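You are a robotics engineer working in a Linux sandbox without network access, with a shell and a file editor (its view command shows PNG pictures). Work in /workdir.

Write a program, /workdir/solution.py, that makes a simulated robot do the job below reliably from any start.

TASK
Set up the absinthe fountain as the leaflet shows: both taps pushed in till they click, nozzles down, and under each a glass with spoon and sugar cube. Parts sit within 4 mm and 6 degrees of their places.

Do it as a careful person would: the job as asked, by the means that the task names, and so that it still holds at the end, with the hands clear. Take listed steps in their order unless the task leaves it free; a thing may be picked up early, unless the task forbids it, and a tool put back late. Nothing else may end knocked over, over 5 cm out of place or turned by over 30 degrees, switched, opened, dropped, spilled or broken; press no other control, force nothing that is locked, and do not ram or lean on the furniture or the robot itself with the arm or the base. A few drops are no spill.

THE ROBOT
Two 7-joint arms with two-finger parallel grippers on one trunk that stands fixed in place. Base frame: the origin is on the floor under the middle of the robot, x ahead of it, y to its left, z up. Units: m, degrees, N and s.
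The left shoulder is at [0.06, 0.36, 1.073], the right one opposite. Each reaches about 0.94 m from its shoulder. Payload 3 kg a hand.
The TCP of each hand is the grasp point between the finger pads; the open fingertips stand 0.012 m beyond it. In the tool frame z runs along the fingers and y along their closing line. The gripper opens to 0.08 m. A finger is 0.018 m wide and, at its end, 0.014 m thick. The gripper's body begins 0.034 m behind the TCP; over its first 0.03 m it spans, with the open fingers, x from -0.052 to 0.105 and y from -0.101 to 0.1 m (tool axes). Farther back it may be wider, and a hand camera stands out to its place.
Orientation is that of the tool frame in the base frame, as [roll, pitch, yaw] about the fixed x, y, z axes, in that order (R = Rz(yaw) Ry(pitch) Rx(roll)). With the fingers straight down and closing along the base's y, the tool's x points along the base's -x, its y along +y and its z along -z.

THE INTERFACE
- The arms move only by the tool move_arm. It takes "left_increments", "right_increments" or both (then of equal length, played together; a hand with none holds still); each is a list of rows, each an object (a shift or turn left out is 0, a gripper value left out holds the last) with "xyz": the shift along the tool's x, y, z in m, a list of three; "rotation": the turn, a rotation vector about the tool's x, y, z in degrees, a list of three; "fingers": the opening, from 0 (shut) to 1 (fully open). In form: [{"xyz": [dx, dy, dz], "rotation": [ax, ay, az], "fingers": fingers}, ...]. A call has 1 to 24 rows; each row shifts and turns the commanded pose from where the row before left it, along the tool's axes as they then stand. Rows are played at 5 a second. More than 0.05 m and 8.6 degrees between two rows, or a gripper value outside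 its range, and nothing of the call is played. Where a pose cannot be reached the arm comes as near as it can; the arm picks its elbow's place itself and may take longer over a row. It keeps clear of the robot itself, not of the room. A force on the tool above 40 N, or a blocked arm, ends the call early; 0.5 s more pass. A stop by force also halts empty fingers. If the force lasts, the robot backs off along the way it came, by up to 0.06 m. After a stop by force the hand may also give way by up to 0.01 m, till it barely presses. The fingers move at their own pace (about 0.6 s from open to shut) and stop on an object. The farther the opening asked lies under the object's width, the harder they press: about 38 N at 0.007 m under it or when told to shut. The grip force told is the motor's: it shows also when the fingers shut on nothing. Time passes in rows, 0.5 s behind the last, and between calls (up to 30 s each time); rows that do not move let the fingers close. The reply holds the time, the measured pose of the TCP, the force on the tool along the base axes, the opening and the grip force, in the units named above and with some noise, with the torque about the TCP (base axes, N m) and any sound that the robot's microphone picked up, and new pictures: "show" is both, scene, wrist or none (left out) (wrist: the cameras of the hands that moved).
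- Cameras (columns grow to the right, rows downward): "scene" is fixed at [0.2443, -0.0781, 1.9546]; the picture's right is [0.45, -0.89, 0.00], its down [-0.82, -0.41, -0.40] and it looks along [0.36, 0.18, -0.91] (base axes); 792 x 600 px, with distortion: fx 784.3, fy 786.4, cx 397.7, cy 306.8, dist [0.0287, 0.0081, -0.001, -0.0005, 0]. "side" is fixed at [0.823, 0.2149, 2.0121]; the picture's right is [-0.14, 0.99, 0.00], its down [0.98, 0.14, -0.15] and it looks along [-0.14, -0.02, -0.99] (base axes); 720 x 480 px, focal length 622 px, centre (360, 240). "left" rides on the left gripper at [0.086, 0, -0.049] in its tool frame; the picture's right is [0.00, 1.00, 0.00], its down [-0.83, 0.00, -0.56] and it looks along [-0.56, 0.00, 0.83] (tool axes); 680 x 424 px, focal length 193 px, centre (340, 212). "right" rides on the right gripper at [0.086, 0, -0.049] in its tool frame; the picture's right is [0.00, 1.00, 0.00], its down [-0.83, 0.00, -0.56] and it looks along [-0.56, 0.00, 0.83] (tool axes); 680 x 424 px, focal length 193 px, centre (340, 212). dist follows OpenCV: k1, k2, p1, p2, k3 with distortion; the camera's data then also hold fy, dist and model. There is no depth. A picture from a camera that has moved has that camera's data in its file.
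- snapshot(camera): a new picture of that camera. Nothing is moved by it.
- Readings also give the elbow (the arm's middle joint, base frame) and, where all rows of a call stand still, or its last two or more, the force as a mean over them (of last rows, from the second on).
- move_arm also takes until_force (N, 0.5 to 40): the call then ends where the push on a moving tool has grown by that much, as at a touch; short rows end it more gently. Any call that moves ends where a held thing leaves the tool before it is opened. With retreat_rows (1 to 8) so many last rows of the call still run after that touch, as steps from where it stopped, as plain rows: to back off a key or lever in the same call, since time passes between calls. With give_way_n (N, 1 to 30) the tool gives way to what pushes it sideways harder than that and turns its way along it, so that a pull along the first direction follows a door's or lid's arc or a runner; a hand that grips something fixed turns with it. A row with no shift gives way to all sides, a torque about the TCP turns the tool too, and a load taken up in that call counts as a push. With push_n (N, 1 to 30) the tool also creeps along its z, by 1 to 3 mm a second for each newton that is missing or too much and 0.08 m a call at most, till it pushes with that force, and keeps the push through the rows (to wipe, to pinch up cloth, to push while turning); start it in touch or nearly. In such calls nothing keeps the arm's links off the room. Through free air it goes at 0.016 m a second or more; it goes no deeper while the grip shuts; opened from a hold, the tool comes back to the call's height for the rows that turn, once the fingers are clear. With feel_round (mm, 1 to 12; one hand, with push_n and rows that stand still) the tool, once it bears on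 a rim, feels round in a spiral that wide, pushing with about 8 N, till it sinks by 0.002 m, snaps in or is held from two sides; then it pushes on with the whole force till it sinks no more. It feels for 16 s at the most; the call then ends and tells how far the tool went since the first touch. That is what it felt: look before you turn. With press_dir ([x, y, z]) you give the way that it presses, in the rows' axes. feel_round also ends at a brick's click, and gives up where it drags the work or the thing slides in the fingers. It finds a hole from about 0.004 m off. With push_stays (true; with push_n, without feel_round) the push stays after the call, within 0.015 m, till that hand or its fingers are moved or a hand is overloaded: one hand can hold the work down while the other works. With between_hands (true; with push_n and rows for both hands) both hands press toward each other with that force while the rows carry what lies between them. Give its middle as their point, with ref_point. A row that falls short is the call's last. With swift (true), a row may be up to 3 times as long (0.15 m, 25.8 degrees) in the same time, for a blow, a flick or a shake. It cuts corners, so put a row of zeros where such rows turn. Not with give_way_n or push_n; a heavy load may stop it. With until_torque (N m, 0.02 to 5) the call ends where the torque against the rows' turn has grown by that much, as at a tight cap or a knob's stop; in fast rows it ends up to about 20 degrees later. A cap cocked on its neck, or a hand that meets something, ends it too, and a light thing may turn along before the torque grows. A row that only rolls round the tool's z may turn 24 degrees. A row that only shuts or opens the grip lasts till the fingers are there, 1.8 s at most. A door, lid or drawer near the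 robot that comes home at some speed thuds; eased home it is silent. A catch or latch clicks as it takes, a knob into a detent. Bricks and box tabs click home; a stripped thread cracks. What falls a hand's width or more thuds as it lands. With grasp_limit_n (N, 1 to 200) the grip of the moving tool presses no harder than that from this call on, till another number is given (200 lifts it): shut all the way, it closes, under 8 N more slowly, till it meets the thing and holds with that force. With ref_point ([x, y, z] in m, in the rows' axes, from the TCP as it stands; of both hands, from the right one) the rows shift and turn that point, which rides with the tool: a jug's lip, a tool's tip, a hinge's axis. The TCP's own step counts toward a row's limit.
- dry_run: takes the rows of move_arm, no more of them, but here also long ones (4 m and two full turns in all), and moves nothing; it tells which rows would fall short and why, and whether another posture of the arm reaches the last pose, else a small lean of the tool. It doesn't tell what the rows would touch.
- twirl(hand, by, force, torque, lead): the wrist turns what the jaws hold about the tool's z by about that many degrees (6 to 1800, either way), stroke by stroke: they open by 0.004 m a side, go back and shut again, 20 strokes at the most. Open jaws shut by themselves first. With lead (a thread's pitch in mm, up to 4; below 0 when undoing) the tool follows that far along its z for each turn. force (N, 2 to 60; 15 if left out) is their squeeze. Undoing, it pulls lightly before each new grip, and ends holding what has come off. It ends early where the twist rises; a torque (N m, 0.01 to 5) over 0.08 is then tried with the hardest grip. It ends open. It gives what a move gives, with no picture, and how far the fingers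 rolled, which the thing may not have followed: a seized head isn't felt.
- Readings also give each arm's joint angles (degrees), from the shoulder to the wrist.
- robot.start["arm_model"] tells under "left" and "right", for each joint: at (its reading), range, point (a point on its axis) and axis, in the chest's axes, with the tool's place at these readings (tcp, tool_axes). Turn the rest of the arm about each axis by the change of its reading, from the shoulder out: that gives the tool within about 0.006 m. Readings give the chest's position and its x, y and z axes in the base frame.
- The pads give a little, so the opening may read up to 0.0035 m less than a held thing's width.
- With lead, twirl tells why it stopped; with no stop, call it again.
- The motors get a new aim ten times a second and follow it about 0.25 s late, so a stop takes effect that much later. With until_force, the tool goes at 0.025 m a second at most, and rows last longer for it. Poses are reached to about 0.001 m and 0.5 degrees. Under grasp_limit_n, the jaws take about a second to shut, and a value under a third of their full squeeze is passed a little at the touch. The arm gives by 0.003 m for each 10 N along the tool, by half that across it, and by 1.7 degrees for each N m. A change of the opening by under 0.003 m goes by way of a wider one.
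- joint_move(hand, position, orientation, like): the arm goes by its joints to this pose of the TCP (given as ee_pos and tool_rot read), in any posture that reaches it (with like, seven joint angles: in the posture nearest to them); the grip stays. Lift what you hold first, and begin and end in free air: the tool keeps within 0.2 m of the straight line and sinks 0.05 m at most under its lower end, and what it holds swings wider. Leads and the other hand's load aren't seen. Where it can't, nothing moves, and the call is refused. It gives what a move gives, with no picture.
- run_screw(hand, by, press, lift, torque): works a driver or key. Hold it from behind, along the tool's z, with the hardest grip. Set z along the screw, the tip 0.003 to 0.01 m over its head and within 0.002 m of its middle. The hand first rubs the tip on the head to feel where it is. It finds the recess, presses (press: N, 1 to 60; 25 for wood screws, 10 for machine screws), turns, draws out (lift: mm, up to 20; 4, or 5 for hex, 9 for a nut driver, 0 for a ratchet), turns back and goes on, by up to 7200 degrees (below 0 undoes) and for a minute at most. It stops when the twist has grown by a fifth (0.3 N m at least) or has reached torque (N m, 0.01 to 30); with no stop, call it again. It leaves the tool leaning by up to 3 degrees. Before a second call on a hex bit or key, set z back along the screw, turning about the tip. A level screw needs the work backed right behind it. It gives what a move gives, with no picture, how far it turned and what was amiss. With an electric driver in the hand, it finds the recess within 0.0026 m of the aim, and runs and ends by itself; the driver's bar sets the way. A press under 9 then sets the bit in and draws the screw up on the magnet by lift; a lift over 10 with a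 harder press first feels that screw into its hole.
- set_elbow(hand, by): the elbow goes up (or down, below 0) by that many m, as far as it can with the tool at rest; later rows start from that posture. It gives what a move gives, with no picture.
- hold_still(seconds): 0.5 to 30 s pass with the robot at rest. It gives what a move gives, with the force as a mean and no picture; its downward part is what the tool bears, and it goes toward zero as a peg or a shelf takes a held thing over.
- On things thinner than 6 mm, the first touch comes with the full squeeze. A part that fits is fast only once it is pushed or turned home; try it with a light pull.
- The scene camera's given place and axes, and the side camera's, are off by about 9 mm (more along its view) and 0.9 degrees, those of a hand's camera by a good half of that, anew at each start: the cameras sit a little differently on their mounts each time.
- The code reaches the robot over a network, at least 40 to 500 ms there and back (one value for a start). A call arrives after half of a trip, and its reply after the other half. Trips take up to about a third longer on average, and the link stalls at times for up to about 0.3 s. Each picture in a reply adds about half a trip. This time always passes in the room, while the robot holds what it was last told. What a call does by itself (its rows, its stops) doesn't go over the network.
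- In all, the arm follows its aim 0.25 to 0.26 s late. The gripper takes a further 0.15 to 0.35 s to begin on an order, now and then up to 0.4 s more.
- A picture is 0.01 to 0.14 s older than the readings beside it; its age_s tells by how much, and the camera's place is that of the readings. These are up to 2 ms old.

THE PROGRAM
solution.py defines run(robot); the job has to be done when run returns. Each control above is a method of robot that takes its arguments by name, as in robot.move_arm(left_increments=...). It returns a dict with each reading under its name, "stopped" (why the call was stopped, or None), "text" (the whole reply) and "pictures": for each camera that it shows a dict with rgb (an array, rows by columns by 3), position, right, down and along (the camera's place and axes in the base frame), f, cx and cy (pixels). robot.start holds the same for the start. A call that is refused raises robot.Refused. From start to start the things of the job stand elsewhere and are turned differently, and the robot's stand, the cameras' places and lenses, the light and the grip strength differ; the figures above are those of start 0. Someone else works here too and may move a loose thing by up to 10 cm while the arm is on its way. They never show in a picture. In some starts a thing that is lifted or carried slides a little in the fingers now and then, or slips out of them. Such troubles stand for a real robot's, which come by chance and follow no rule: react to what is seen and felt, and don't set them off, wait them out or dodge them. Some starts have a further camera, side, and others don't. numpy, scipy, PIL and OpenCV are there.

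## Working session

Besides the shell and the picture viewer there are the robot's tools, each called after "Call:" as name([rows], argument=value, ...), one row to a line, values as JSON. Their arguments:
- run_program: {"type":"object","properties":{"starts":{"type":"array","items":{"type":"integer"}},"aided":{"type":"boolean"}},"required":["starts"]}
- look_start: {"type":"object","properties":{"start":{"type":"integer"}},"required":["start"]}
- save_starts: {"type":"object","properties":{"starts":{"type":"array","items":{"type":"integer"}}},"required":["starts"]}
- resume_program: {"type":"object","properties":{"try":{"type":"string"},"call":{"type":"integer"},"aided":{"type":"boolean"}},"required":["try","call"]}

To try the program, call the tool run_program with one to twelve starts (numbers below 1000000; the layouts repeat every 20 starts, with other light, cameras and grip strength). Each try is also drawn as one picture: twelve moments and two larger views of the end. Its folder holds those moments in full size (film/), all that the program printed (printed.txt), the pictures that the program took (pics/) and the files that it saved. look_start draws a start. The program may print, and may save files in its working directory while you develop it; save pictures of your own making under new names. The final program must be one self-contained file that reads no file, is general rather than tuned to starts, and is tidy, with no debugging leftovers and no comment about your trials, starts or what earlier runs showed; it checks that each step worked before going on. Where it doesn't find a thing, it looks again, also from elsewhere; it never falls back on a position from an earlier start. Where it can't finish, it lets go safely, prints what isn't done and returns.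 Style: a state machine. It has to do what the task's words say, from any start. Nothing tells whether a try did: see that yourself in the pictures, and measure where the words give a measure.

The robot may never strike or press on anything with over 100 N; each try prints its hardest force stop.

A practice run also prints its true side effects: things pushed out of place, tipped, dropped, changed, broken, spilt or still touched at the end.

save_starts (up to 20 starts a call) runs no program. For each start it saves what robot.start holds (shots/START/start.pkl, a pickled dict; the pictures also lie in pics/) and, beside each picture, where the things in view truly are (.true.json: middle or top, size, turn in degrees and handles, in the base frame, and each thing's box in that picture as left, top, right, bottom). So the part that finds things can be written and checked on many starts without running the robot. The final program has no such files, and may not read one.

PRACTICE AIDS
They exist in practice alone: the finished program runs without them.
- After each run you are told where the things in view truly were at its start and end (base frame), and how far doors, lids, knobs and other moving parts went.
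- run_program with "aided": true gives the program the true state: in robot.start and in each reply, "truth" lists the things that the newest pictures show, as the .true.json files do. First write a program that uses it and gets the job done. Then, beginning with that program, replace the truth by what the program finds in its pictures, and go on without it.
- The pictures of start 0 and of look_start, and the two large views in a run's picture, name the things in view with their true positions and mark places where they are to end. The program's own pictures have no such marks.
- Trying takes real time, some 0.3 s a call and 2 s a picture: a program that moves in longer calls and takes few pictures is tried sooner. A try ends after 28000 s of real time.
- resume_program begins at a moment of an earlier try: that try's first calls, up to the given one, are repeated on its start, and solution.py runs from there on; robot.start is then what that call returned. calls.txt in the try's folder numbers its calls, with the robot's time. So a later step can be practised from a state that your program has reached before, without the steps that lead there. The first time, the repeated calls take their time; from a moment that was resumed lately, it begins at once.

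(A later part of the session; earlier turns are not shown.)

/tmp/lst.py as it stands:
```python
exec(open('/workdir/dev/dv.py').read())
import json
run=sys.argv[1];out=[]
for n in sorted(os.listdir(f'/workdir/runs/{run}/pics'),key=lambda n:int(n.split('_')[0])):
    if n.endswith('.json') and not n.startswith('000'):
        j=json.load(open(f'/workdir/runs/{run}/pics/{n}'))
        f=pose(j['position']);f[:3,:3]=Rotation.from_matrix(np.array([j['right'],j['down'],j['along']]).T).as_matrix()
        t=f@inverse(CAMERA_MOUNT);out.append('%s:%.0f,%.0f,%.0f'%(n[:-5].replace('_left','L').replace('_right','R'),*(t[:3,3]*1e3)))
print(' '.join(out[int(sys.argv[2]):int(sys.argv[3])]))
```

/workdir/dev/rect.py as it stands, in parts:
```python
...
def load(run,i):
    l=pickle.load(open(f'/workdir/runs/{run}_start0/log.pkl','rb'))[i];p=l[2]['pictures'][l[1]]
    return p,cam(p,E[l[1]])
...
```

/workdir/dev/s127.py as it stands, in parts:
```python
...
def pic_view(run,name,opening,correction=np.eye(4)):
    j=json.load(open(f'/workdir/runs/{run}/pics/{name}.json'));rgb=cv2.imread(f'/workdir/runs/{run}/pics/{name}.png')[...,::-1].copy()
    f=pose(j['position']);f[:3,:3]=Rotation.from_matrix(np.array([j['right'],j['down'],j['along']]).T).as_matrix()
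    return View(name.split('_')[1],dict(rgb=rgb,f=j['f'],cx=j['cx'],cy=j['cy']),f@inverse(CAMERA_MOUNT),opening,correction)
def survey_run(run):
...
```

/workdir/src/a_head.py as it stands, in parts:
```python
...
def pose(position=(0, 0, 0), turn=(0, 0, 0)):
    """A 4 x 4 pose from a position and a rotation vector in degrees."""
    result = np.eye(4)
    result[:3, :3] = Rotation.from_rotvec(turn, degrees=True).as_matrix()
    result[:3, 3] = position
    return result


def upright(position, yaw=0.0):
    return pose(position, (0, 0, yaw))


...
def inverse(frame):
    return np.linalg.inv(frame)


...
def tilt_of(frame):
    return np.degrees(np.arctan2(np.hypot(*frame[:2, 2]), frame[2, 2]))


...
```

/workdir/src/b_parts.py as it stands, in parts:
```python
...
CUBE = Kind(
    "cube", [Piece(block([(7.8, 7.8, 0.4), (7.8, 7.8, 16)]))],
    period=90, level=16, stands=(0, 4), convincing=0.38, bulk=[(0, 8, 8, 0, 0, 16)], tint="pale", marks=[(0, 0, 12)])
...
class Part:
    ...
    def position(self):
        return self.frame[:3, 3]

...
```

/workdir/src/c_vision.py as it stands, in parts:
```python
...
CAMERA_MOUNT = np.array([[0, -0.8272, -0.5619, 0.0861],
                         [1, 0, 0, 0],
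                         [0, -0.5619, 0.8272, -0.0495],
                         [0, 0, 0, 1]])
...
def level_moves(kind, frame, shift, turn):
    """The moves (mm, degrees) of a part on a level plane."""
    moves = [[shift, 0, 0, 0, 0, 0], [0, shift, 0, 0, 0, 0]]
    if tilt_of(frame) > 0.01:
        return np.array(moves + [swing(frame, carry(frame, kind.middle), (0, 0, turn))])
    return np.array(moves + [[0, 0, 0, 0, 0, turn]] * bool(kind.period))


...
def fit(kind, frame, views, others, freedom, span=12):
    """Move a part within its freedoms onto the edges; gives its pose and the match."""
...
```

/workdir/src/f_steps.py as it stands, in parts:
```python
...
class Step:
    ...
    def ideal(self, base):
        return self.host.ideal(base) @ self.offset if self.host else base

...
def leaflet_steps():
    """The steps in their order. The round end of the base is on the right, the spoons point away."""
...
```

```bash
cd /workdir; sed -n 1,135p src/f_plan.py; grep -n "def way_out" -A8 src/*.py; cat dev/spy.py
```

```text
# ---------------------------------------------------------------- planning a move of one part

@dataclass(eq=False)
class Grasp:
    """A way to hold a part.

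    frame:   the tool's pose in the frame of the held part
    width:   of the part between the fingers
    cost:    how little it is liked
    gape:    how much wider the fingers open to take it
    play:    how much wider they open to let go
    give:    how much narrower they may close on it
    change:  how the part turns as the fingers close on it, or swings between them as it is lifted
    probe:   how much deeper they feel for the table before they close
    """
    frame: np.ndarray
    width: float
    cost: float
    gape: float = 18 * MM
    play: float = 10 * MM
    give: float = 5 * MM
    change: np.ndarray = field(default_factory=pose)
    probe: float = 0.0

    @property
    def opening(self):
        return min(self.width + self.gape, 0.08)

    @property
    def release(self):
        return self.width + self.play

    @property
    def swings(self):
        return tilt_of(self.change) > 1

    def start(self, part):
        """The pose that the held part has with the tool where it grips."""
        return part.frame @ self.change

    def tool(self, part):
        return self.start(part) @ self.frame

    def lifted(self, part):
        """The part's pose once it has gone straight up."""
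        start = self.start(part)
        return raised(start, part.kind.lowest(part.frame) - part.kind.lowest(start) + first_lift(part.kind))


def grasps_at(x, tips, width, azimuths, leans, liked_lean=0, cost=0.0, **details):
    """Grasps from above whose finger tips reach down to a height; sizes in mm."""
    found = []
    for azimuth, lean, flipped in itertools.product(azimuths, leans, (False, True)):
        z = tips + 12 * np.cos(np.radians(lean)) + 9 * np.sin(np.radians(lean))
        found.append(Grasp(tool_pose(np.array([x, 0, z]) * MM, azimuth, lean, flipped), width * MM,
                           cost + abs(lean - liked_lean) / 40 + 0.1 * flipped, **details))
    return found


def grasps_across(place, width, depth, azimuths, leans, axis=np.eye(4), droop=0, cost=1.0):
    """Grasps from the side, at a place along an axis, whose finger tips reach past it by some depth; sizes in mm.

    A part that is held far from its middle swings down about the closing line by the droop.
    """
    found = []
    for azimuth, lean, flipped in itertools.product(azimuths, leans, (False, True)):
        gripping, carrying = (axis @ tool_pose((0, 0, place * MM), azimuth, angle, flipped)
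                              @ pose((0, 0, (depth - 12) * MM)) for angle in (lean, lean - droop))
        found.append(Grasp(carrying, width * MM, cost + abs(lean - droop) / 60 * bool(droop), gape=12 * MM,
                           give=min(5, width - 2) * MM, change=gripping @ inverse(carrying)))
    return found


AROUND, SIDES, LEANS = range(0, 360, 15), range(0, 360, 90), (0, 12, 24, 36, 48)
GRASPS = {
    "base": grasps_at(0, 22, 14, (0, 180), (0, 7, 14, 24)) + grasps_at(0, 22, 23, (90, 270), (0, 7, 14, 24), cost=0.1),
    "stem": grasps_at(0, 126.5, 13, (0, 180), LEANS) + grasps_at(0, 126.5, 22, (90, 270), LEANS, cost=0.1)
    + grasps_at(0, 113, 40, AROUND, LEANS, cost=1.2),
    "globe": grasps_at(0, 119, 58, AROUND, LEANS),
    "basket": grasps_at(0, 66, 57, AROUND, LEANS),
    "lid": grasps_at(0, 22, 17, AROUND, LEANS),
    "glass": grasps_at(0, 85, 60, AROUND, LEANS + (60,)),
    "spoon": [grasp for x in (-72, -84) for grasp in grasps_at(x, -8, 10, (0,), (0, 10, 20, 30, 40), cost=-x / 50)],
    "cube": [grasp for tips, cost in ((2.5, 0), (7, 0.5)) for twist in (0, -22, 22)
             for grasp in grasps_at(0, tips, 16, SIDES, LEANS + (60,), cost=cost + abs(twist) / 15,
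                                    change=upright((0, 0, 0), twist))]
    + grasps_at(0, 10.5, 16, SIDES, (0,), cost=1.5),
    "tap": grasps_at(16, -8.5, 16, (0,), (10, 14, 18, 24, 30, 36, 44), liked_lean=24, play=16 * MM),
}
SLANTS, WIDE_SLANTS = (40, 52, 64, 76, 88), (45, 60, 75, 90, 105, 120, 135)
RESCUES = {
    "stem": grasps_across(55, 18, 8, AROUND, WIDE_SLANTS, cost=2),
    "basket": grasps_across(71, 57, 8, AROUND, SLANTS) + grasps_across(36, 48, 8, AROUND, WIDE_SLANTS),
    "lid": grasps_across(9, 60, 8, AROUND, SLANTS),
    "glass": grasps_across(37, 37, 8, AROUND, WIDE_SLANTS, cost=2),
    "tap": grasps_across(22, 5, 6, (90, 270), (16, 28) + SLANTS + (105, 120, 135))
    + grasps_across(-23, 6.4, 4, range(0, 360, 30), (100, 115, 130, 145))
    + grasps_across(22, 16, 5, range(0, 360, 30), WIDE_SLANTS, axis=pose(turn=(0, 90, 0))),
    "spoon": [grasp for x, width, cost in ((-42, 9, 2), (-52, 9, 2), (-70, 9, 2), (-80, 9, 3), (-96, 9, 3.5),
                                           (-10, 34, 3.5), (4, 34, 4))
              for grasp in grasps_at(x, 0.5, width, (0, 180), (0, 7, 14, 24, 36, 48), cost=cost,
                                     gape=8 * MM, probe=3 * MM)],
}
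RIMS = {"stem": (123, 40), "globe": (132, 58), "glass": (95, 60)}   # height and width at which a heavy part is held
HANGING_TILT = 22                                                   # at which the pads then stop its swing


@cache
def hanging_grasps(name, tilt):
    return grasps_across(*RIMS[name], 8, AROUND, range(16, 125, 12), droop=tilt - HANGING_TILT)


@cache
def edgewise_grasps(roll):
    """Grasps for a spoon that leans to one side: the fingers close level and turn it up on its edge."""
    edge = np.copysign(90, roll)
    return [replace(grasp, frame=pose(turn=(-edge, 0, 0)) @ grasp.frame) for x in (-52, -70, -84, -96, -101)
            for grasp in grasps_at(x, -3, 9, (0, 180), LEANS, cost=2 - x / 40, gape=7 * MM, give=8.4 * MM,
                                   change=pose(turn=(edge - roll, 0, 0)), probe=3 * MM)]


@cache
def levelling_grasps(roll):
    """Grasps for a spoon that lies flat on something, or nearly: the very finger tips close level."""
    return [replace(grasp, change=pose(turn=(-roll, 0, 0))) for grasp in RESCUES["spoon"]]


def grasps_for(part):
    """The usual grasps, or also those for a part that has toppled or a spoon that may have fallen."""
    name = part.kind.name
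    if part.kind is SPOON:
        roll = 3 * round(roll_of(part.frame) / 3)
        return GRASPS[name] + (edgewise_grasps if abs(roll) > SPOON_LEANS else levelling_grasps)(roll)
    if part.toppled and name in RIMS:
        return hanging_grasps(name, 5 * round(tilt_of(part.frame) / 5)) + RESCUES.get(name, [])
src/f_plan.py:187:def way_out(tools):
src/f_plan.py-188-    """Tool poses by which an open hand leaves a part that it has set down."""
src/f_plan.py-189-    return [tools, tools @ pose((0, 0, -0.02)), raised(tools @ pose((0, 0, -0.045)), 0.01)]
src/f_plan.py-190-
src/f_plan.py-191-
src/f_plan.py-192-def tightness(clearance):
src/f_plan.py-193-    """A cost that grows as the free space runs out."""
src/f_plan.py-194-    return np.where(clearance < MM, np.inf, 1.5 * (1 - np.clip(clearance / 0.015, 0, 1)) ** 2)
src/f_plan.py-195-

# ---- development spy
import pickle,time,traceback,sys
np.set_printoptions(precision=1,suppress=True,linewidth=200)
KIND={'fountain base':BASE,'fountain stem':STEM,'fountain globe':GLOBE,'ice basket':BASKET,'fountain lid':LID,'absinthe glass':GLASS,'absinthe spoon':SPOON,'sugar cube':CUBE,'fountain tap':TAP,'tap block':TAP_BLOCK,'spoon rest':SPOON_REST,'sugar dish':DISH}
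def from_truth(t):
    k=KIND[t['name']];c=np.array(t['centre'],float);yaw=t['yaw']
    if k is SPOON: return Part(k,upright([c[0],c[1],t['foot_top_z'][0]],yaw+180)@pose((.028,0,0)))
    if k is TAP: return Part(k,upright([c[0],c[1],t['foot_top_z'][0]+.030],yaw+90)@pose((-.018,0,0)))
    return Part(k,upright([c[0],c[1],t['foot_top_z'][0]],yaw))
def desc(p):
    t=p.grasp.tool(p.part);u=p.target@p.grasp.frame
    az=lambda t:np.degrees(np.arctan2(-t[1,0],-t[0,0]))
    n=p.goal.step.name if p.goal.step else '~'+p.part.kind.name
    return f"{n}@{p.part.position[0]:.2f},{p.part.position[1]:.2f}>{p.target[0,3]:.2f},{p.target[1,3]:.2f}:{p.hand[0].upper()}{180-tilt_of(t):.0f}({az(t):.0f}>{az(u):.0f}){p.cost:.1f}"
T0=time.time();LOG=open('log.pkls','wb');SPY={'state':'','job':None,'truth':[],'calls':0};TR=open('trace.txt','w')
def note(*a): print(*a,file=TR,flush=True)
def err(kind,frame):
    T=[t for t in SPY['truth'] if KIND.get(t['name']) is kind and 'size' in t]
    if not T: return ''
    t=min(T,key=lambda t:np.linalg.norm(from_truth(t).position-frame[:3,3]));q=from_truth(t)
    a=wrap(yaw_of(frame)-yaw_of(q.frame),kind.period) if kind.period else 0
    return f"err{(frame[:3,3]-q.position)*1e3} yaw{a:.1f} tilt{t['tilt']}"
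_call=Hand.call
def call(self,control,**a):
    try: r=_call(self,control,**a)
    except self.robot.Refused as e: note('     REFUSED',control,e,self.joints,a.get('like'));raise
    SPY['calls']+=1
    if r.get('truth') and r.get('pictures'): SPY['truth']=r['truth']
    odd=[l for l in r['text'].split('\n') if l.startswith('heard') or 'leant' in l or 'out of reach' in l]
    if r['stopped'] or odd: note('     stop' if r['stopped'] else '     ',SPY['calls'],str(r['stopped'])[11:].replace('the force on the tool changed by as much as was asked','asked')[:60 if 'as was asked' not in str(r['stopped']) else 28],odd,self.reading('force'))
    return r
Hand.call=call
_look=Hand.look
def look(self):
    v=_look(self);J=SPY['job']
    pickle.dump(dict(state=SPY['state'],move=J.moves,call=SPY['calls'],hand=self.name,png=cv2.imencode('.png',v.rgb)[1].tobytes(),f=v.focal,centre=v.centre,tool=v.tool,opening=v.opening,
      correction=self.correction,load=v.load and (v.load.kind.name,v.load.frame),truth=SPY['truth'],parts=[(p.kind.name,p.frame,p.placed) for p in J.parts if p is not self.load],
      part=J.plan and (J.plan.part.kind.name,J.plan.part.frame),step=J.plan and J.plan.goal.step and J.plan.goal.step.name),LOG);LOG.flush()
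    if v.load: note('     held',v.load.kind.name,'w%.1f'%(v.opening*1e3),err(v.load.kind,v.load.frame))
    return v
Hand.look=look
_measure=Job.measure
def measure(self,part,views,shift,turn):
    global fit
    before=part.frame;keep=fit;M=[]
    def fit(*a,**k):
        r=keep(*a,**k);M.append(r[1]);return r
    try: ok=_measure(self,part,views,shift,turn)
    finally: fit=keep
    note('     measure',part.kind.name,len(views),'m%.2f'%M[-1],'d',(part.position-before[:3,3])*1e3,'%.1f'%wrap(yaw_of(part.frame)-yaw_of(before)),err(part.kind,part.frame))
    return ok
Job.measure=measure
_holds=Job.holds
def holds(self):
    r=_holds(self)
    if not r: note('     width %.1f'%(self.hand.width*1e3))
    return r
Job.holds=holds
_lower=Job.lower
def lower(self,tool):
    r=_lower(self,tool);note('     lower %.1f'%(r*1e3));return r
Job.lower=lower
_press=Job.press
def press(self,tool):
    r=_press(self,tool);note('     press',r,(inverse(self.plan.target)@self.hand.tool@self.hand.held)[:3,3]*1e3);return r
Job.press=press
_slide=Job.follow_slide
def slide(self,views):
    b=self.hand.held;_slide(self,views);d=gap(b,self.hand.held)
    if d[0]>1e-5: note('     slide %.1f mm %.1f deg'%(d[0]*1e3,d[1]),err(self.plan.part.kind,self.hand.tool@self.hand.held))
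Job.follow_slide=slide
def spy(name):
    f=getattr(Job,name)
    def g(self):
        SPY['state']=name;SPY['job']=self;t=time.process_time();c=SPY['calls']
        if name in('search','recover','finish','inspect','survey','push_home','push_again'): note('  ',name,c)
        try: r=f(self)
        except Setback as e: note('   SETBACK',name,e);raise
        if name=='plan_next' and r is State.APPROACH: note(self.moves,desc(self.plan),'call',c,'t%.0f'%self.hand.readings['t'],'cpu%.0f'%(time.process_time()-t))
        if name=='find': note('found',len(self.parts),'cpu%.0f'%(time.process_time()-t),'table %.4f'%self.room.table);pickle.dump(vars(self.room),open('room.pkl','wb'))
        return r
    setattr(Job,name,g)
for s in State:
    if s is not State.DONE: spy(s.name.lower())
_run=run
def run(robot):
    try: _run(robot)
    except Exception: traceback.print_exc(file=sys.stdout);note(traceback.format_exc())
    finally: LOG.close();note('cpu',time.process_time(),'calls',SPY['calls'],'wall',time.time()-T0,'MB',__import__('resource').getrusage(0).ru_maxrss//1024,'t',SPY['job'].hands['left'].readings['t'])
```

```bash
cd /workdir; cat > /tmp/t132b.py <<'EOF'
exec(open('/workdir/dev/s127.py').read())
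run='042_start132'
C,room,P=survey_run(run)
S=leaflet_steps();base=upright((.793,.283,room.table),-96)
print(room.table)
for idx,names in((-1,['563','574','585','594']),(-2,['630','641','649'])):
  for n in names:
    v=pic_view(run,n+'_left',.016,C['left']);d=inverse(S[idx].ideal(base))@v.tool
    print(n,(d[:3,3]*1e3).round(1),Rotation.from_matrix(d[:3,:3]).as_euler('xyz',degrees=True).round(1))
EOF
python /tmp/t132b.py; for r in runs/04[02]_start1* runs/03[6-9]_start1*; do ls -d $r; done 2>/dev/null | tr '\n' ' '
```

```text
0.7400005337535539
563 [-4.7 -1.7  4.6] [-179.9   24.4 -179.8]
574 [ 3.1 -0.5  6.1] [ 180.    24.4 -179.8]
585 [ 3.4 -1.3  8.6] [-179.8   24.3 -179.7]
594 [ 3.4 -0.8 57.9] [ 179.4   24.3 -179.9]
630 [-3.8  1.7  5.7] [-179.8   24.  -179.9]
641 [2.  1.3 5.8] [179.8  24.3 179.4]
649 [ 8.5  1.8 57.1] [-179.7   23.8  179.7]
runs/040_start127 runs/042_start132 runs/042_start133 runs/042_start134 runs/042_start135 runs/042_start136 runs/042_start137 runs/042_start138 runs/042_start139 runs/036_start124 runs/036_start125 runs/036_start126 runs/036_start127 runs/036_start128 runs/036_start129 runs/036_start130 runs/036_start131 runs/037_start128 runs/038_start128 runs/039_start127 
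```

```bash
cd /workdir; cat dev/spoonbench.py; cat dev/movetest.py | head -40; cat dev/dv.py; grep -h -B3 -A1 "press" runs/03[0-5]*/trace.txt 2>/dev/null | grep -E "press|stop|heard" | head -60
```

```text
exec(open('/workdir/dev/s127.py').read())
pl=scene(127,'036_start127',(.779,.2657,-96),STACK);C,room,_=survey_run('036_start127');s=start_of(127)
sp=pl.loose(SPOON);sp[0].frame=pl.steps[7].ideal(pl.base.frame);sp[1].frame=upright((.66,.12,room.table))
src=''.join(open(f).read() for f in sorted(glob.glob('/workdir/src/*.py')))
src+=f'''
MODEL={ {h:{k:np.array(v).tolist() for k,v in m.items() if not isinstance(v,str)} for h,m in s['arm_model'].items() if isinstance(m,dict)} }
def survey(self):
    K={{k.name:k for k in INVENTORY}}
    self.room=Room({room.table},{room.front},{room.back},{room.right},{room.wall},np.array({room.leaflet.tolist()}))
    self.parts=[Part(K[n],np.array(f),q) for n,f,q in {[(p.kind.name,p.frame.tolist(),p.placed) for p in pl.parts]}]
    for s,k in zip(self.steps,{[s.part and pl.parts.index(s.part) for s in pl.steps]}): s.part=None if k is None else self.parts[k]
    for h,c in { {h:c.tolist() for h,c in C.items()} }.items(): self.hands[h].correction=np.array(c)
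    self.rest={{'right':self.hands['right'].joints,'left':np.array({PJ['left']},float)}}
    arms={{n:h.arm for n,h in self.hands.items()}}
    self.planner=Planner(arms,{{h:arms[h].all_balls(self.rest[h][None],hand_balls(.08))[0] for h in HANDS}},self.room,self.parts,self.steps)
    self.planner.homes=[Part(K[n],np.array(f)) for n,f in {[(p.kind.name,p.frame.tolist()) for p in pl.homes]}]
    self.sought=[self.parts[{pl.parts.index(sp[1])}]]
    return State.PLAN_NEXT
Job.survey=survey
ALL=RESCUES['spoon']
# place, yaw, height of release, pinches allowed afterwards
CASES=[((.672,-.039),-9,.016,ALL),((.82,-.03),-10,.012,ALL[120:144]),((.82,-.035),-10,.012,ALL[96:120])]
_next=Planner.next_move
def next_move(self):
    if self.due()[0].kind is not SPOON:
        if not CASES: return None
        xy,yaw,z,allowed=CASES.pop(0);step=self.steps[8];part=step.part;step.part=None;part.placed=False
        RESCUES['spoon']=ALL
        plan=self.direct(part,Goal(upright((*xy,self.room.table+z),yaw),np.array([0,0,.014])))
        RESCUES['spoon']=allowed;note('CASE',xy,bool(plan))
        if plan: return plan
        step.part=part;part.placed=True
        return next_move(self)
    return _next(self)
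Planner.next_move=next_move
_run0=run
def run(robot):
    robot.start.setdefault('arm_model',MODEL);_run0(robot)
'''+open('/workdir/dev/spy.py').read()
open('/workdir/solution.py','w').write(src)
"""random displacement of the part that is due, then plan to the end of that kind"""
__name__='x'
exec(open('/workdir/dev/plantest.py').read())
import copy as cp
def setup(st):
    arms=arms_of(start_of(st));f=f'/workdir/dev/room{st}.pkl'
    room=Room(**pickle.load(open(f,'rb'))) if os.path.exists(f) else room_of(st)
    parked={h:arms[h].all_balls(np.array([PJ[h]],float),hand_balls(.08))[0] for h in HANDS}
    P=truth_parts(st)
    for p in P: p.frame=raised(p.frame,room.table-.74)
    S=leaflet_steps();pl=Planner(arms,parked,room,P,S)
    if pl.base_stands_well(): S[0].part=pl.base;pl.base.placed=True
    return pl
def apply(p):
    p.part.frame=p.goal.frame if p.goal.step else p.target
    if p.goal.step: p.goal.step.part=p.part;p.part.placed=True
def snapshot(pl): return [(p,p.frame,p.placed) for p in pl.parts],[(s,s.part) for s in pl.steps]
def restore(pl,s):
    for p,f,q in s[0]: p.frame,p.placed=f,q
    for t,p in s[1]: t.part=p
def free_spot(pl,part,rng,edge=.005,gapmin=.012):
    for _ in range(200):
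        a=rng.uniform(0,2*np.pi);d=rng.uniform(.04,.10)
        f=upright(part.position+d*np.array([np.cos(a),np.sin(a),0]),yaw_of(part.frame)+rng.uniform(-15,15));f[2,3]=pl.room.table
        b=posed(f,skin(part.kind));r=pl.room
        if b[:,0].min()<r.front+edge or b[:,1].min()<r.right+edge or b[:,1].max()>r.wall-edge or b[:,0].max()>r.back+.06: continue
        if min(o.distance(b[:,:3]).min() for o in pl.parts if o is not part)<gapmin: continue
        if prism_distance(carry(inverse(r.leaflet),b[:,:3]),.16,.222,0,-.1,.008).min()<gapmin: continue
        if min(np.linalg.norm(f[:3,3]+(0,0,GRASPS[part.kind.name][0].frame[2,3])-a.shoulder) for a in pl.arms.values())>.935: continue
        return f
def finish_kind(pl,kind,most=6):
    out=[]
    while pl.due() and len(out)<most and any(s.kind is kind and not s.part for s in pl.steps):
        p=pl.next_move()
        if not p: return False,out
        out.append(desc(p));apply(p)
    return len(out)<most,out
def test(st,seed,n=1,kinds=None):
    rng=np.random.default_rng(seed*100+st);pl=setup(st);N=0;bad=0;t=time.time()
    while pl.due():
import sys,pickle,os
sys.path.insert(0,'/workdir');sys.path.insert(0,'/workdir/dev')
import glob
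exec(''.join(open(f).read() for f in sorted(glob.glob('/workdir/src/*.py'))))
np.set_printoptions(precision=2,suppress=True,linewidth=200)
KIND={'fountain base':BASE,'fountain stem':STEM,'fountain globe':GLOBE,'ice basket':BASKET,'fountain lid':LID,'absinthe glass':GLASS,'absinthe spoon':SPOON,'sugar cube':CUBE,'fountain tap':TAP,'tap block':TAP_BLOCK,'spoon rest':SPOON_REST,'sugar dish':DISH}
def from_truth(t):
    k=KIND[t['name']];c=np.array(t['centre'],float);yaw=t['yaw']
    if k is SPOON: return Part(k,upright([c[0],c[1],t['foot_top_z'][0]],yaw+180)@pose((.028,0,0)))
    if k is TAP: return Part(k,upright([c[0],c[1],t['foot_top_z'][0]+.030],yaw+90)@pose((-.018,0,0)))
    return Part(k,upright([c[0],c[1],t['foot_top_z'][0]],yaw))
def truth_parts(start):
    import truthlib
    return [from_truth(t) for t in truthlib.things(start) if t['name'] in KIND]
def corr(e): return pose(np.array(e[:3])*MM,e[3:])
def draw(view,parts,others=None,box=None,sc=3,focus=None):
    """overlay; picture turned upright"""
    pts=[]
    for p in parts:
        P,_,w=p.kind.outline(carry(inverse(p.frame),view.eye));P=carry(p.frame,P)
        uv,ins=view.project(P);ins&=~view.hidden(P,[o for o in (others or parts) if o is not p]);pts.append(uv[ins])
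    if box is None:
        a=np.vstack(pts if focus is None else [pts[focus]])
        if len(a)==0: return np.zeros((10,10,3),np.uint8)
        box=np.r_[np.maximum(a.min(0)-10,0),np.minimum(a.max(0)+10,[680,424])].astype(int)
    if sc<0: sc=-sc/max(box[2]-box[0],box[3]-box[1])
    im=cv2.resize(view.rgb[box[1]:box[3],box[0]:box[2],::-1].copy(),None,fx=sc,fy=sc,interpolation=cv2.INTER_CUBIC)
    im=(255*(im/255.)**.75).astype(np.uint8)
    for uv in np.vstack(pts):
        q=((uv-box[:2]+.5)*sc-.5)*16;cv2.circle(im,(int(q[0]),int(q[1])),10,(255,0,255),-1,cv2.LINE_AA,4)
    return im[::-1,::-1].copy()
def sheet(ims,W=1500,f='/tmp/a.png'):
    rows=[[]];w=0
    for i in ims:
        if w+i.shape[1]>W and rows[-1]: rows.append([]);w=0
        rows[-1].append(i);w+=i.shape[1]+3
    R=[np.hstack([np.pad(i,((0,max(j.shape[0] for j in r)-i.shape[0]+3),(0,3),(0,0))) for i in r]) for r in rows]
    W=max(r.shape[1] for r in R);cv2.imwrite(f,np.vstack([np.pad(r,((0,0),(0,W-r.shape[1]),(0,0))) for r in R]))
def xviews(run,E):
    L=pickle.load(open(f'/workdir/runs/{run}/log.pkl','rb'))
    return [View(h,r['pictures'][h],tool_of(r,h),r.get(h+'_grip_width',.08),corr(E[h])) for t,h,r in L]
E0={'left':[-1.83,1.8,-1.33,-.24,.13,.15],'right':[-3.89,-8.38,-.45,-.06,.28,-.44]}
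E6={'left':[-1.93,-1.01,5.65,.14,.39,.07],'right':[-4.02,.57,-1.99,-.25,.14,.17]}
def start_of(st): return pickle.load(open(f'/workdir/shots/{st%20}/start.pkl','rb'))
def arms_of(s):
    chest=pose(s['chest position']);chest[:3,:3]=np.transpose(s['chest axes'])
    return {h:Arm(s['arm_model'][h],chest) for h in HANDS}
DISHY={0:-.135,1:-.285,2:-.135,3:-.135,4:-.185,5:-.235,6:-.285,7:-.085,8:-.235,9:-.235,10:-.135,11:-.185,12:-.135,13:-.185,14:-.185,15:-.135,16:-.285,17:-.285,18:-.285,19:-.285}
def room_of(st):
    d=DISHY[st%20]
    by=[p for p in truth_parts(st%20) if p.kind is BASE][0].position[1]
    return Room(.74,.511,.93,d-.143,d+.864,upright((1.005,by+.04,.87))@pose(turn=(0,-60,0)))

def tool_of(r,h):
    f=pose(r[h+'_ee_pos']);f[:3,:3]=Rotation.from_euler('xyz',r[h+'_tool_rot'],degrees=True).as_matrix();return f
SURV=(21,22,24,25,26,28,31,33,35,36)
def survey_of(st):
    L=pickle.load(open(f'/workdir/runs/014_start{st}/log.pkl','rb'));C,cloud,val=pickle.load(open(f'/workdir/runs/014_start{st}/cal.pkl','rb'))
    return [View(h,r['pictures'][h],tool_of(r,h),.08,C[h]) for t,h,r in L],cloud
     stop 634 row 23 (left hand): asked; t ['heard: snap'] [-0.6 -3.2  1. ]
     press True [3.8 0.4 1.9]
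     stop 684 row 22 (left hand): asked; t ['heard: snap'] [-1.   2.9  1.9]
     press True [1.6 0.1 1.6]
     stop 515 row 23 (left hand): asked; t ['heard: snap'] [0.5 1.6 1.4]
     press True [ 3.3 -0.   2. ]
     stop 558 row 22 (left hand): asked; t ['heard: snap'] [ 0.4 -3.3  2.4]
     press True [ 3.7 -0.1  1.6]
     stop 537 row 21 (left hand): asked; t ['heard: snap'] [-0.6  3.4  2.4]
     press True [1.4 0.6 2. ]
     stop 584 row 24 (left hand): asked; t ['heard: snap'] [ 0.6 -2.4  1.1]
     press True [2.5 0.2 2.2]
      570  ['heard: snap'] [0.4 5.5 2.2]
     press True [ 5.4 -0.2  1.9]
     stop 616 row 22 (right hand): asked;  ['heard: snap'] [-0.4 -3.1  1.6]
     press True [ 4.2 -0.4  1.8]
     stop 516 row 21 (right hand): asked;  ['heard: snap'] [ 0.2 -3.2  1.7]
     press True [ 2.4 -1.2  1.7]
     stop 560 row 23 (left hand): asked; t ['heard: snap'] [1.  2.9 1.9]
     press True [4.3 0.1 1.8]
      596  ['heard: snap'] [0.8 4.7 2.3]
     press True [5.7 0.4 3.2]
     stop 643 row 22 (right hand): asked;  ['heard: snap'] [ 0.2 -0.8  0.9]
     press True [ 2.8 -0.   2.3]
     stop 733 row 24 (left hand): asked; t ['heard: snap'] [-0.2 -2.   2.1]
     press True [3.5 0.4 1.7]
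     stop 779 row 24 (left hand): asked; t ['heard: snap'] [-0.1  2.7  3.2]
     press True [4.9 0.6 2.3]
     stop 490 row 24 (left hand): asked; t ['heard: snap'] [0.1 2.8 1.6]
     press True [4.5 1.1 2.2]
     stop 537 row 24 (right hand): asked;  ['heard: snap'] [-1.  -2.2  1.2]
     press True [ 3.1 -2.   2. ]
     stop 498 row 20 (right hand): asked;  ['heard: snap'] [-0.3 -2.1  1.4]
     press True [ 1.1 -0.4  2.1]
     stop 543 row 22 (left hand): asked; t ['heard: snap'] [-0.2  2.4  1.8]
     press True [2.9 0.1 1.2]
      499  ['heard: snap'] [0.2 5.2 3. ]
     press True [ 6.4 -0.1  2.8]
     stop 545 row 21 (left hand): asked; t ['heard: snap'] [ 0.2 -2.2  0.5]
     press True [-1.2 -0.   1.4]
     stop 559 row 23 (left hand): asked; t ['heard: snap'] [-0.2  1.2  0.8]
     press True [3.8 0.8 1.4]
      599  ['heard: snap'] [-1.4 -3.3  3.2]
     press True [ 6.3 -0.1  2.1]
     stop 660 row 24 (left hand): asked; t ['heard: snap'] [-0.5 -2.3  1.2]
     press True [ 4.3 -0.5  2. ]
     stop 706 row 23 (left hand): asked; t ['heard: snap'] [-0.2  1.1  1.4]
     press True [4.9 1.  2. ]
     stop 445 row 22 (right hand): asked;  ['heard: snap'] [-0.6 -1.4  0.3]
     press True [ 3.3 -1.4  2.6]
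     stop 492 row 23 (left hand): asked; t ['heard: snap'] [-0.3  2.1  1.8]
     press True [ 3.4 -0.3  1.5]
     stop 638 row 24 (left hand): asked; t ['heard: snap'] [-0.7  2.   1.2]
     press True [4.2 0.9 1.2]
     stop 684 row 22 (right hand): asked;  ['heard: snap'] [ 0.5 -2.7  1.8]
     press True [ 2.4 -0.6  1.4]
     stop 575 row 22 (left hand): asked; t ['heard: snap'] [-0.6 -2.3  2.1]
     press True [ 1.8 -0.   1.6]
     stop 616 row 24 (left hand): asked; t ['heard: snap'] [-0.3  1.7  2.3]
     press True [3.9 0.3 2. ]
```

```bash
cd /workdir; cat src/a_head.py; for s in 135 136 137; do echo $s; python /tmp/lst.py 042_start$s 85 200; done
```

```text
"""Set up the absinthe fountain as its leaflet shows.

The hand cameras are calibrated on a short survey of the table, and the parts
are found by fitting their outlines to the pictures. A state machine then takes
them in the leaflet's order: plan, look, grip, carry, seat, let go, check.
Lengths are in metres, except for the shapes of the parts, which are in mm.
"""
import copy
import itertools
from dataclasses import dataclass, field, replace
from enum import Enum
from functools import cache, cached_property

import cv2
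import numpy as np
from numpy.lib.stride_tricks import sliding_window_view
from scipy import ndimage
from scipy.optimize import least_squares
from scipy.spatial import ConvexHull
from scipy.spatial.distance import cdist
from scipy.spatial.transform import Rotation

MM = 1e-3
HANDS = ("left", "right")


# ---------------------------------------------------------------- poses

def pose(position=(0, 0, 0), turn=(0, 0, 0)):
    """A 4 x 4 pose from a position and a rotation vector in degrees."""
    result = np.eye(4)
    result[:3, :3] = Rotation.from_rotvec(turn, degrees=True).as_matrix()
    result[:3, 3] = position
    return result


def upright(position, yaw=0.0):
    return pose(position, (0, 0, yaw))


def tool_pose(position, azimuth=0.0, lean=0.0, flipped=False):
    """Fingers down, leaning toward the azimuth; the camera trails unless flipped."""
    down = np.diag([1.0, -1, -1, 1] if flipped else [-1.0, 1, -1, 1])
    return upright(position, azimuth) @ pose(turn=(0, -lean, 0)) @ down


def shifted(frame, shift):
    result = frame.copy()
    result[..., :3, 3] += shift
    return result


def raised(frame, height):
    return shifted(frame, (0, 0, height))


def inverse(frame):
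    return np.linalg.inv(frame)


def carry(frame, points):
    return points @ frame[:3, :3].T + frame[:3, 3]


def unit(vectors):
    return vectors / np.maximum(np.linalg.norm(vectors, axis=-1, keepdims=True), 1e-12)


def wrap(angle, period=360.0):
    return (angle + period / 2) % period - period / 2


def yaw_of(frame):
    return np.degrees(np.arctan2(frame[1, 0], frame[0, 0]))


def roll_of(frame):
    return np.degrees(np.arctan2(frame[2, 1], frame[2, 2]))


def tilt_of(frame):
    return np.degrees(np.arctan2(np.hypot(*frame[:2, 2]), frame[2, 2]))


def turn_between(first, second):
    """The rotation vector (degrees, base axes) that takes one pose to another."""
    return Rotation.from_matrix(second[:3, :3] @ first[:3, :3].T).as_rotvec(degrees=True)


def gap(first, second):
    """Distance and angle between two poses."""
    return np.linalg.norm(second[:3, 3] - first[:3, 3]), np.linalg.norm(turn_between(first, second))


def nudged(frame, shift, turn):
    """A pose shifted along the base axes and turned about its own origin."""
    result = pose(frame[:3, 3] + shift, turn)
    result[:3, :3] = result[:3, :3] @ frame[:3, :3]
    return result


def between(first, second, count):
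    """Evenly spaced poses after the first, up to the second."""
    shares = np.arange(1, count + 1)[:, None] / count
    frames = shifted(np.tile(first, (count, 1, 1)), shares * (second[:3, 3] - first[:3, 3]))
    turns = Rotation.from_rotvec(shares * turn_between(first, second), degrees=True)
    frames[:, :3, :3] = turns.as_matrix() @ first[:3, :3]
    return frames


135
480L:721,348,902 490L:714,377,914 492L:736,400,939 499L:584,-58,823 501L:624,-57,823 508L:585,-58,763 513L:700,185,875 515L:699,185,915 524L:692,185,915 526L:716,161,938 530L:680,176,1057 534L:784,126,1025 541R:694,123,1059 547L:710,182,920 549L:709,153,949 559L:710,183,860 562L:712,184,875 565L:713,183,914 574L:706,182,914 576L:706,154,943 584L:698,138,817 586L:698,98,817 596L:699,138,757 599L:784,175,886 601L:745,175,885 609L:785,177,873 611L:783,159,925 613L:754,186,925 624R:891,-93,823 626R:864,-122,822 637R:891,-93,763 641R:581,128,775 645R:582,129,763 647R:549,132,802 649R:549,172,803 658L:588,128,822 660L:616,101,822 672L:588,127,762 676L:804,367,891 678L:764,367,892 686L:804,366,879 689L:806,392,925 691L:778,364,925 699L:634,250,842 701L:662,278,841 710L:633,251,781 713L:787,173,946 715L:813,172,974 718L:758,172,974 725L:784,175,946 730L:785,175,995 732L:757,203,995 742L:602,345,842 744L:630,373,843 753L:602,345,782 757L:807,366,946 759L:778,367,974 763L:834,367,974 769L:805,366,946 777L:802,362,998 779L:832,334,997 783L:791,374,1075 787L:829,410,1057 791L:773,169,1074 795L:785,127,1057
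136
448R:749,-28,891 456R:775,1,878 458R:772,-33,919 460R:732,-32,919 469L:566,-242,816 471L:594,-270,816 484L:565,-242,756 489L:789,193,886 491L:829,193,885 499L:793,193,873 502L:795,211,923 504L:766,184,924 513R:621,32,842 515R:649,60,842 526R:622,32,781 530R:773,-5,946 532R:801,-6,973 535R:745,-5,974 541R:773,-0,945 549R:772,-1,997 551R:801,26,997 559L:595,128,841 561L:623,155,841 572L:596,128,781 576L:786,196,943 578L:759,196,972 581L:816,197,971 587L:789,189,944 595L:790,185,995 597L:818,156,996 604L:780,185,1073 608L:702,244,1088 612L:761,8,1073 617R:762,-6,1073
137
438L:670,-76,846 450L:645,-52,762 454L:803,172,889 456L:844,172,890 465L:804,171,878 467L:805,190,928 469L:776,161,929 480L:619,129,842 482L:647,157,843 490L:618,131,783 495L:801,176,947 497L:772,177,975 500L:831,177,975 506L:802,171,946 514L:802,172,998 516L:830,143,998 524R:635,31,844 526R:663,59,844 536R:634,32,783 539R:795,-23,946 541R:766,-23,974 544R:818,-45,969 551R:794,-21,947 558R:793,-16,998 560R:753,-15,998 567L:791,178,1075 570L:791,163,1075 574L:781,-15,1075 580R:782,-29,1076
```

```bash
cd /workdir; cat > /tmp/c1.py <<'EOF'
exec(open('/workdir/dev/s127.py').read())
import re
L='''132|793 283 -96|804 377 783 187|755 190 174 776 382 174|803 379 173 783 187 174|802 362 174 785 204 -6
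133|730 193 -94|737 288 725 97|696 97 176 709 292 176|725 95 -3 736 290 176|734 272 177 725 113 -3
134|762 172 -90|762 267 763 77|732 267 -180 733 76 -180|761 74 1 761 267 -90|762 251 -180 762 92 0
135|794 271 -96|806 367 785 177|778 371 174 757 178 174|804 367 175 785 178 85|803 350 174 787 192 -6
136|781 95 -96|792 190 773 -2|746 2 174 763 195 175|774 0 175 792 193 85|788 175 175 774 16 -5
137|799 75 -93|794 -21 805 170|765 -21 177 775 172 177|803 168 87 793 -23 -3|803 154 177 794 -5 -3
138|781 122 -90|782 220 783 26|751 219 180 754 25 180|781 218 -90 781 24 90|781 201 180 781 42 0
139|765 113 -88|763 208 768 17|735 208 -178 740 15 -178|769 15 -177 764 209 2|762 192 -178 769 33 2'''
line=[l for l in L.split('\n') if l.startswith(sys.argv[1])][0]
n,b,g,s,c,t=[np.array(p.split(),float) for p in line.split('|')]
run='042_start%d'%n[0]
C,room,P=survey_run(run)
S=leaflet_steps();base=upright((b[0]/1e3,b[1]/1e3,room.table),b[2])
names=[x[:-4] for x in sorted(os.listdir(f'/workdir/runs/{run}/pics'),key=lambda n:int(n.split('_')[0])) if x.endswith('.png') and not x.startswith('000')]
def tool(n):
    j=json.load(open(f'/workdir/runs/{run}/pics/{n}.json'))
    f=pose(j['position']);f[:3,:3]=Rotation.from_matrix(np.array([j['right'],j['down'],j['along']]).T).as_matrix();return f@inverse(CAMERA_MOUNT)
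T=[tool(n) for n in names]
parts=[Part(s.kind,s.ideal(base),True) for s in S]
out=[]
for idx in (9,10):
    cube=parts[idx];tr=min(c.reshape(2,3)[:,:2],key=lambda p:np.linalg.norm(p-cube.position[:2]*1e3))-cube.position[:2]*1e3
    ks=[k for k,f in enumerate(T) if np.linalg.norm(f[:2,3]-cube.position[:2])<.007 and .868<f[2,3]<.882 and k>len(T)-55]
    k=ks[-1]
    V=[pic_view(run,n,.026,C[n.split('_')[1]]) for n in names[k:k+3]]
    W=[pic_view(run,n,.032,C[n.split('_')[1]]) for n in names[-4:]]
    r=[]
    for vs,oth in((V[:1],parts[:9]),(V,parts[:9]),(W,[p for p in parts if p is not cube])):
        f,m=fit(CUBE,cube.frame,vs,oth,level_moves(CUBE,cube.frame,4,6));r.append('%s m%.2f'%(((f[:2,3]-cube.position[:2])*1e3).round(1),m))
    f=T[k];az=np.degrees(np.arctan2(-f[1,0],-f[0,0]))
    out.append(f'{run} {S[idx].name} n{len(ks)} {names[k]} lean{180-tilt_of(f):.0f} az{az:.0f} true{tr.round(1)} tool{((f[:2,3]-cube.position[:2])*1e3).round(1)} part {r[0]} chk {r[1]} insp {r[2]}')
print('\n'.join(out))
EOF
nproc; for s in 132 133 134 135 136 137 138 139; do python /tmp/c1.py $s > /tmp/c1_$s.txt 2>&1 & done; wait; cat /tmp/c1_13?.txt
```

```text
2
042_start132 left cube n1 493_left lean36 az-96 true[-0.1 -0.5] tool[ 0.2 -1.5] part [-1.1  0.8] m0.35 chk [ 0.7 -0.3] m0.49 insp [ 0.3 -0.1] m0.27
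042_start132 right cube n1 532_left lean48 az-96 true[0.1 0.5] tool[0.3 0.4] part [1.  0.2] m0.36 chk [0.9 0.2] m0.23 insp [0.2 0.5] m0.24
042_start133 left cube n1 452_left lean48 az86 true[-0.8  0.2] tool[-0.8  0.6] part [-1.3  1.7] m0.35 chk [-1.3  1.7] m0.24 insp [-0.8  0.2] m0.23
042_start133 right cube n1 408_right lean48 az-94 true[ 1.8 -1.2] tool[-0.8  0. ] part [ 1.5 -0.9] m0.36 chk [ 1.5 -1. ] m0.21 insp [ 1.3 -0.2] m0.34
042_start134 left cube n1 499_left lean48 az90 true[-1. -2.] tool[-1.2 -1.2] part [-1.3 -1.4] m0.33 chk [-1.4 -1.4] m0.29 insp [-1.4 -1.5] m0.31
042_start134 right cube n1 444_right lean48 az-90 true[-1. -1.] tool[-0.9 -0.9] part [-1.5 -2.5] m0.38 chk [-1.4 -2.5] m0.23 insp [-0.8 -1.1] m0.35
042_start135 left cube n1 686_left lean36 az-96 true[-0.1 -0.5] tool[-0.2 -1.9] part [-0.9 -1.1] m0.51 chk [-0.3  0.3] m0.54 insp [-0.5 -1.1] m0.32
042_start135 right cube n1 609_left lean24 az85 true[1.1 3.5] tool[0.7 2.2] part [0.7 1. ] m0.37 chk [1.3 2. ] m0.46 insp [0.3 2.1] m0.27
042_start136 left cube n1 499_left lean25 az-95 true[0.9 1.5] tool[1.6 1.5] part [1.3 3.1] m0.30 chk [1.8 2.2] m0.37 insp [1.3 1.4] m0.33
042_start136 right cube n1 456_right lean48 az-96 true[3.1 1.5] tool[4.  2.9] part [4.  2.5] m0.38 chk [3.9 2.5] m0.28 insp [3.6 1.7] m0.37
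042_start137 left cube n1 465_left lean24 az-93 true[-1.1 -3.9] tool[-0.4 -0.8] part [-0.3 -1.4] m0.28 chk [-0.8 -2.2] m0.37 insp [-0.9 -2.9] m0.23
042_start137 right cube n1 425_right lean47 az-94 true[-0.9 -1.1] tool[-0.5 -0.3] part [-0.9 -2.9] m0.36 chk [-0.8 -2.9] m0.25 insp [-0.7 -0.4] m0.28
042_start138 left cube n1 665_left lean36 az-90 true[ 0. -1.] tool[-0.3 -1. ] part [0.3 0.1] m0.43 chk [-0.3  0.2] m0.53 insp [-0.4 -0.1] m0.31
042_start138 right cube n1 588_right lean48 az-89 true[ 0. -1.] tool[0.2 0.5] part [ 0.1 -1.8] m0.28 chk [0.1 0.3] m0.25 insp [ 0.4 -0.2] m0.31
042_start139 left cube n1 505_left lean24 az-88 true[ 2.4 -0.9] tool[ 1.9 -0.3] part [2.5 1.3] m0.46 chk [2.6 0.9] m0.43 insp [2.1 0.2] m0.24
042_start139 right cube n1 468_right lean24 az92 true[ 0.6 -1.1] tool[ 0.1 -0. ] part [0.2 0.6] m0.29 chk [0.4 0.4] m0.43 insp [0.1 0.1] m0.26
```

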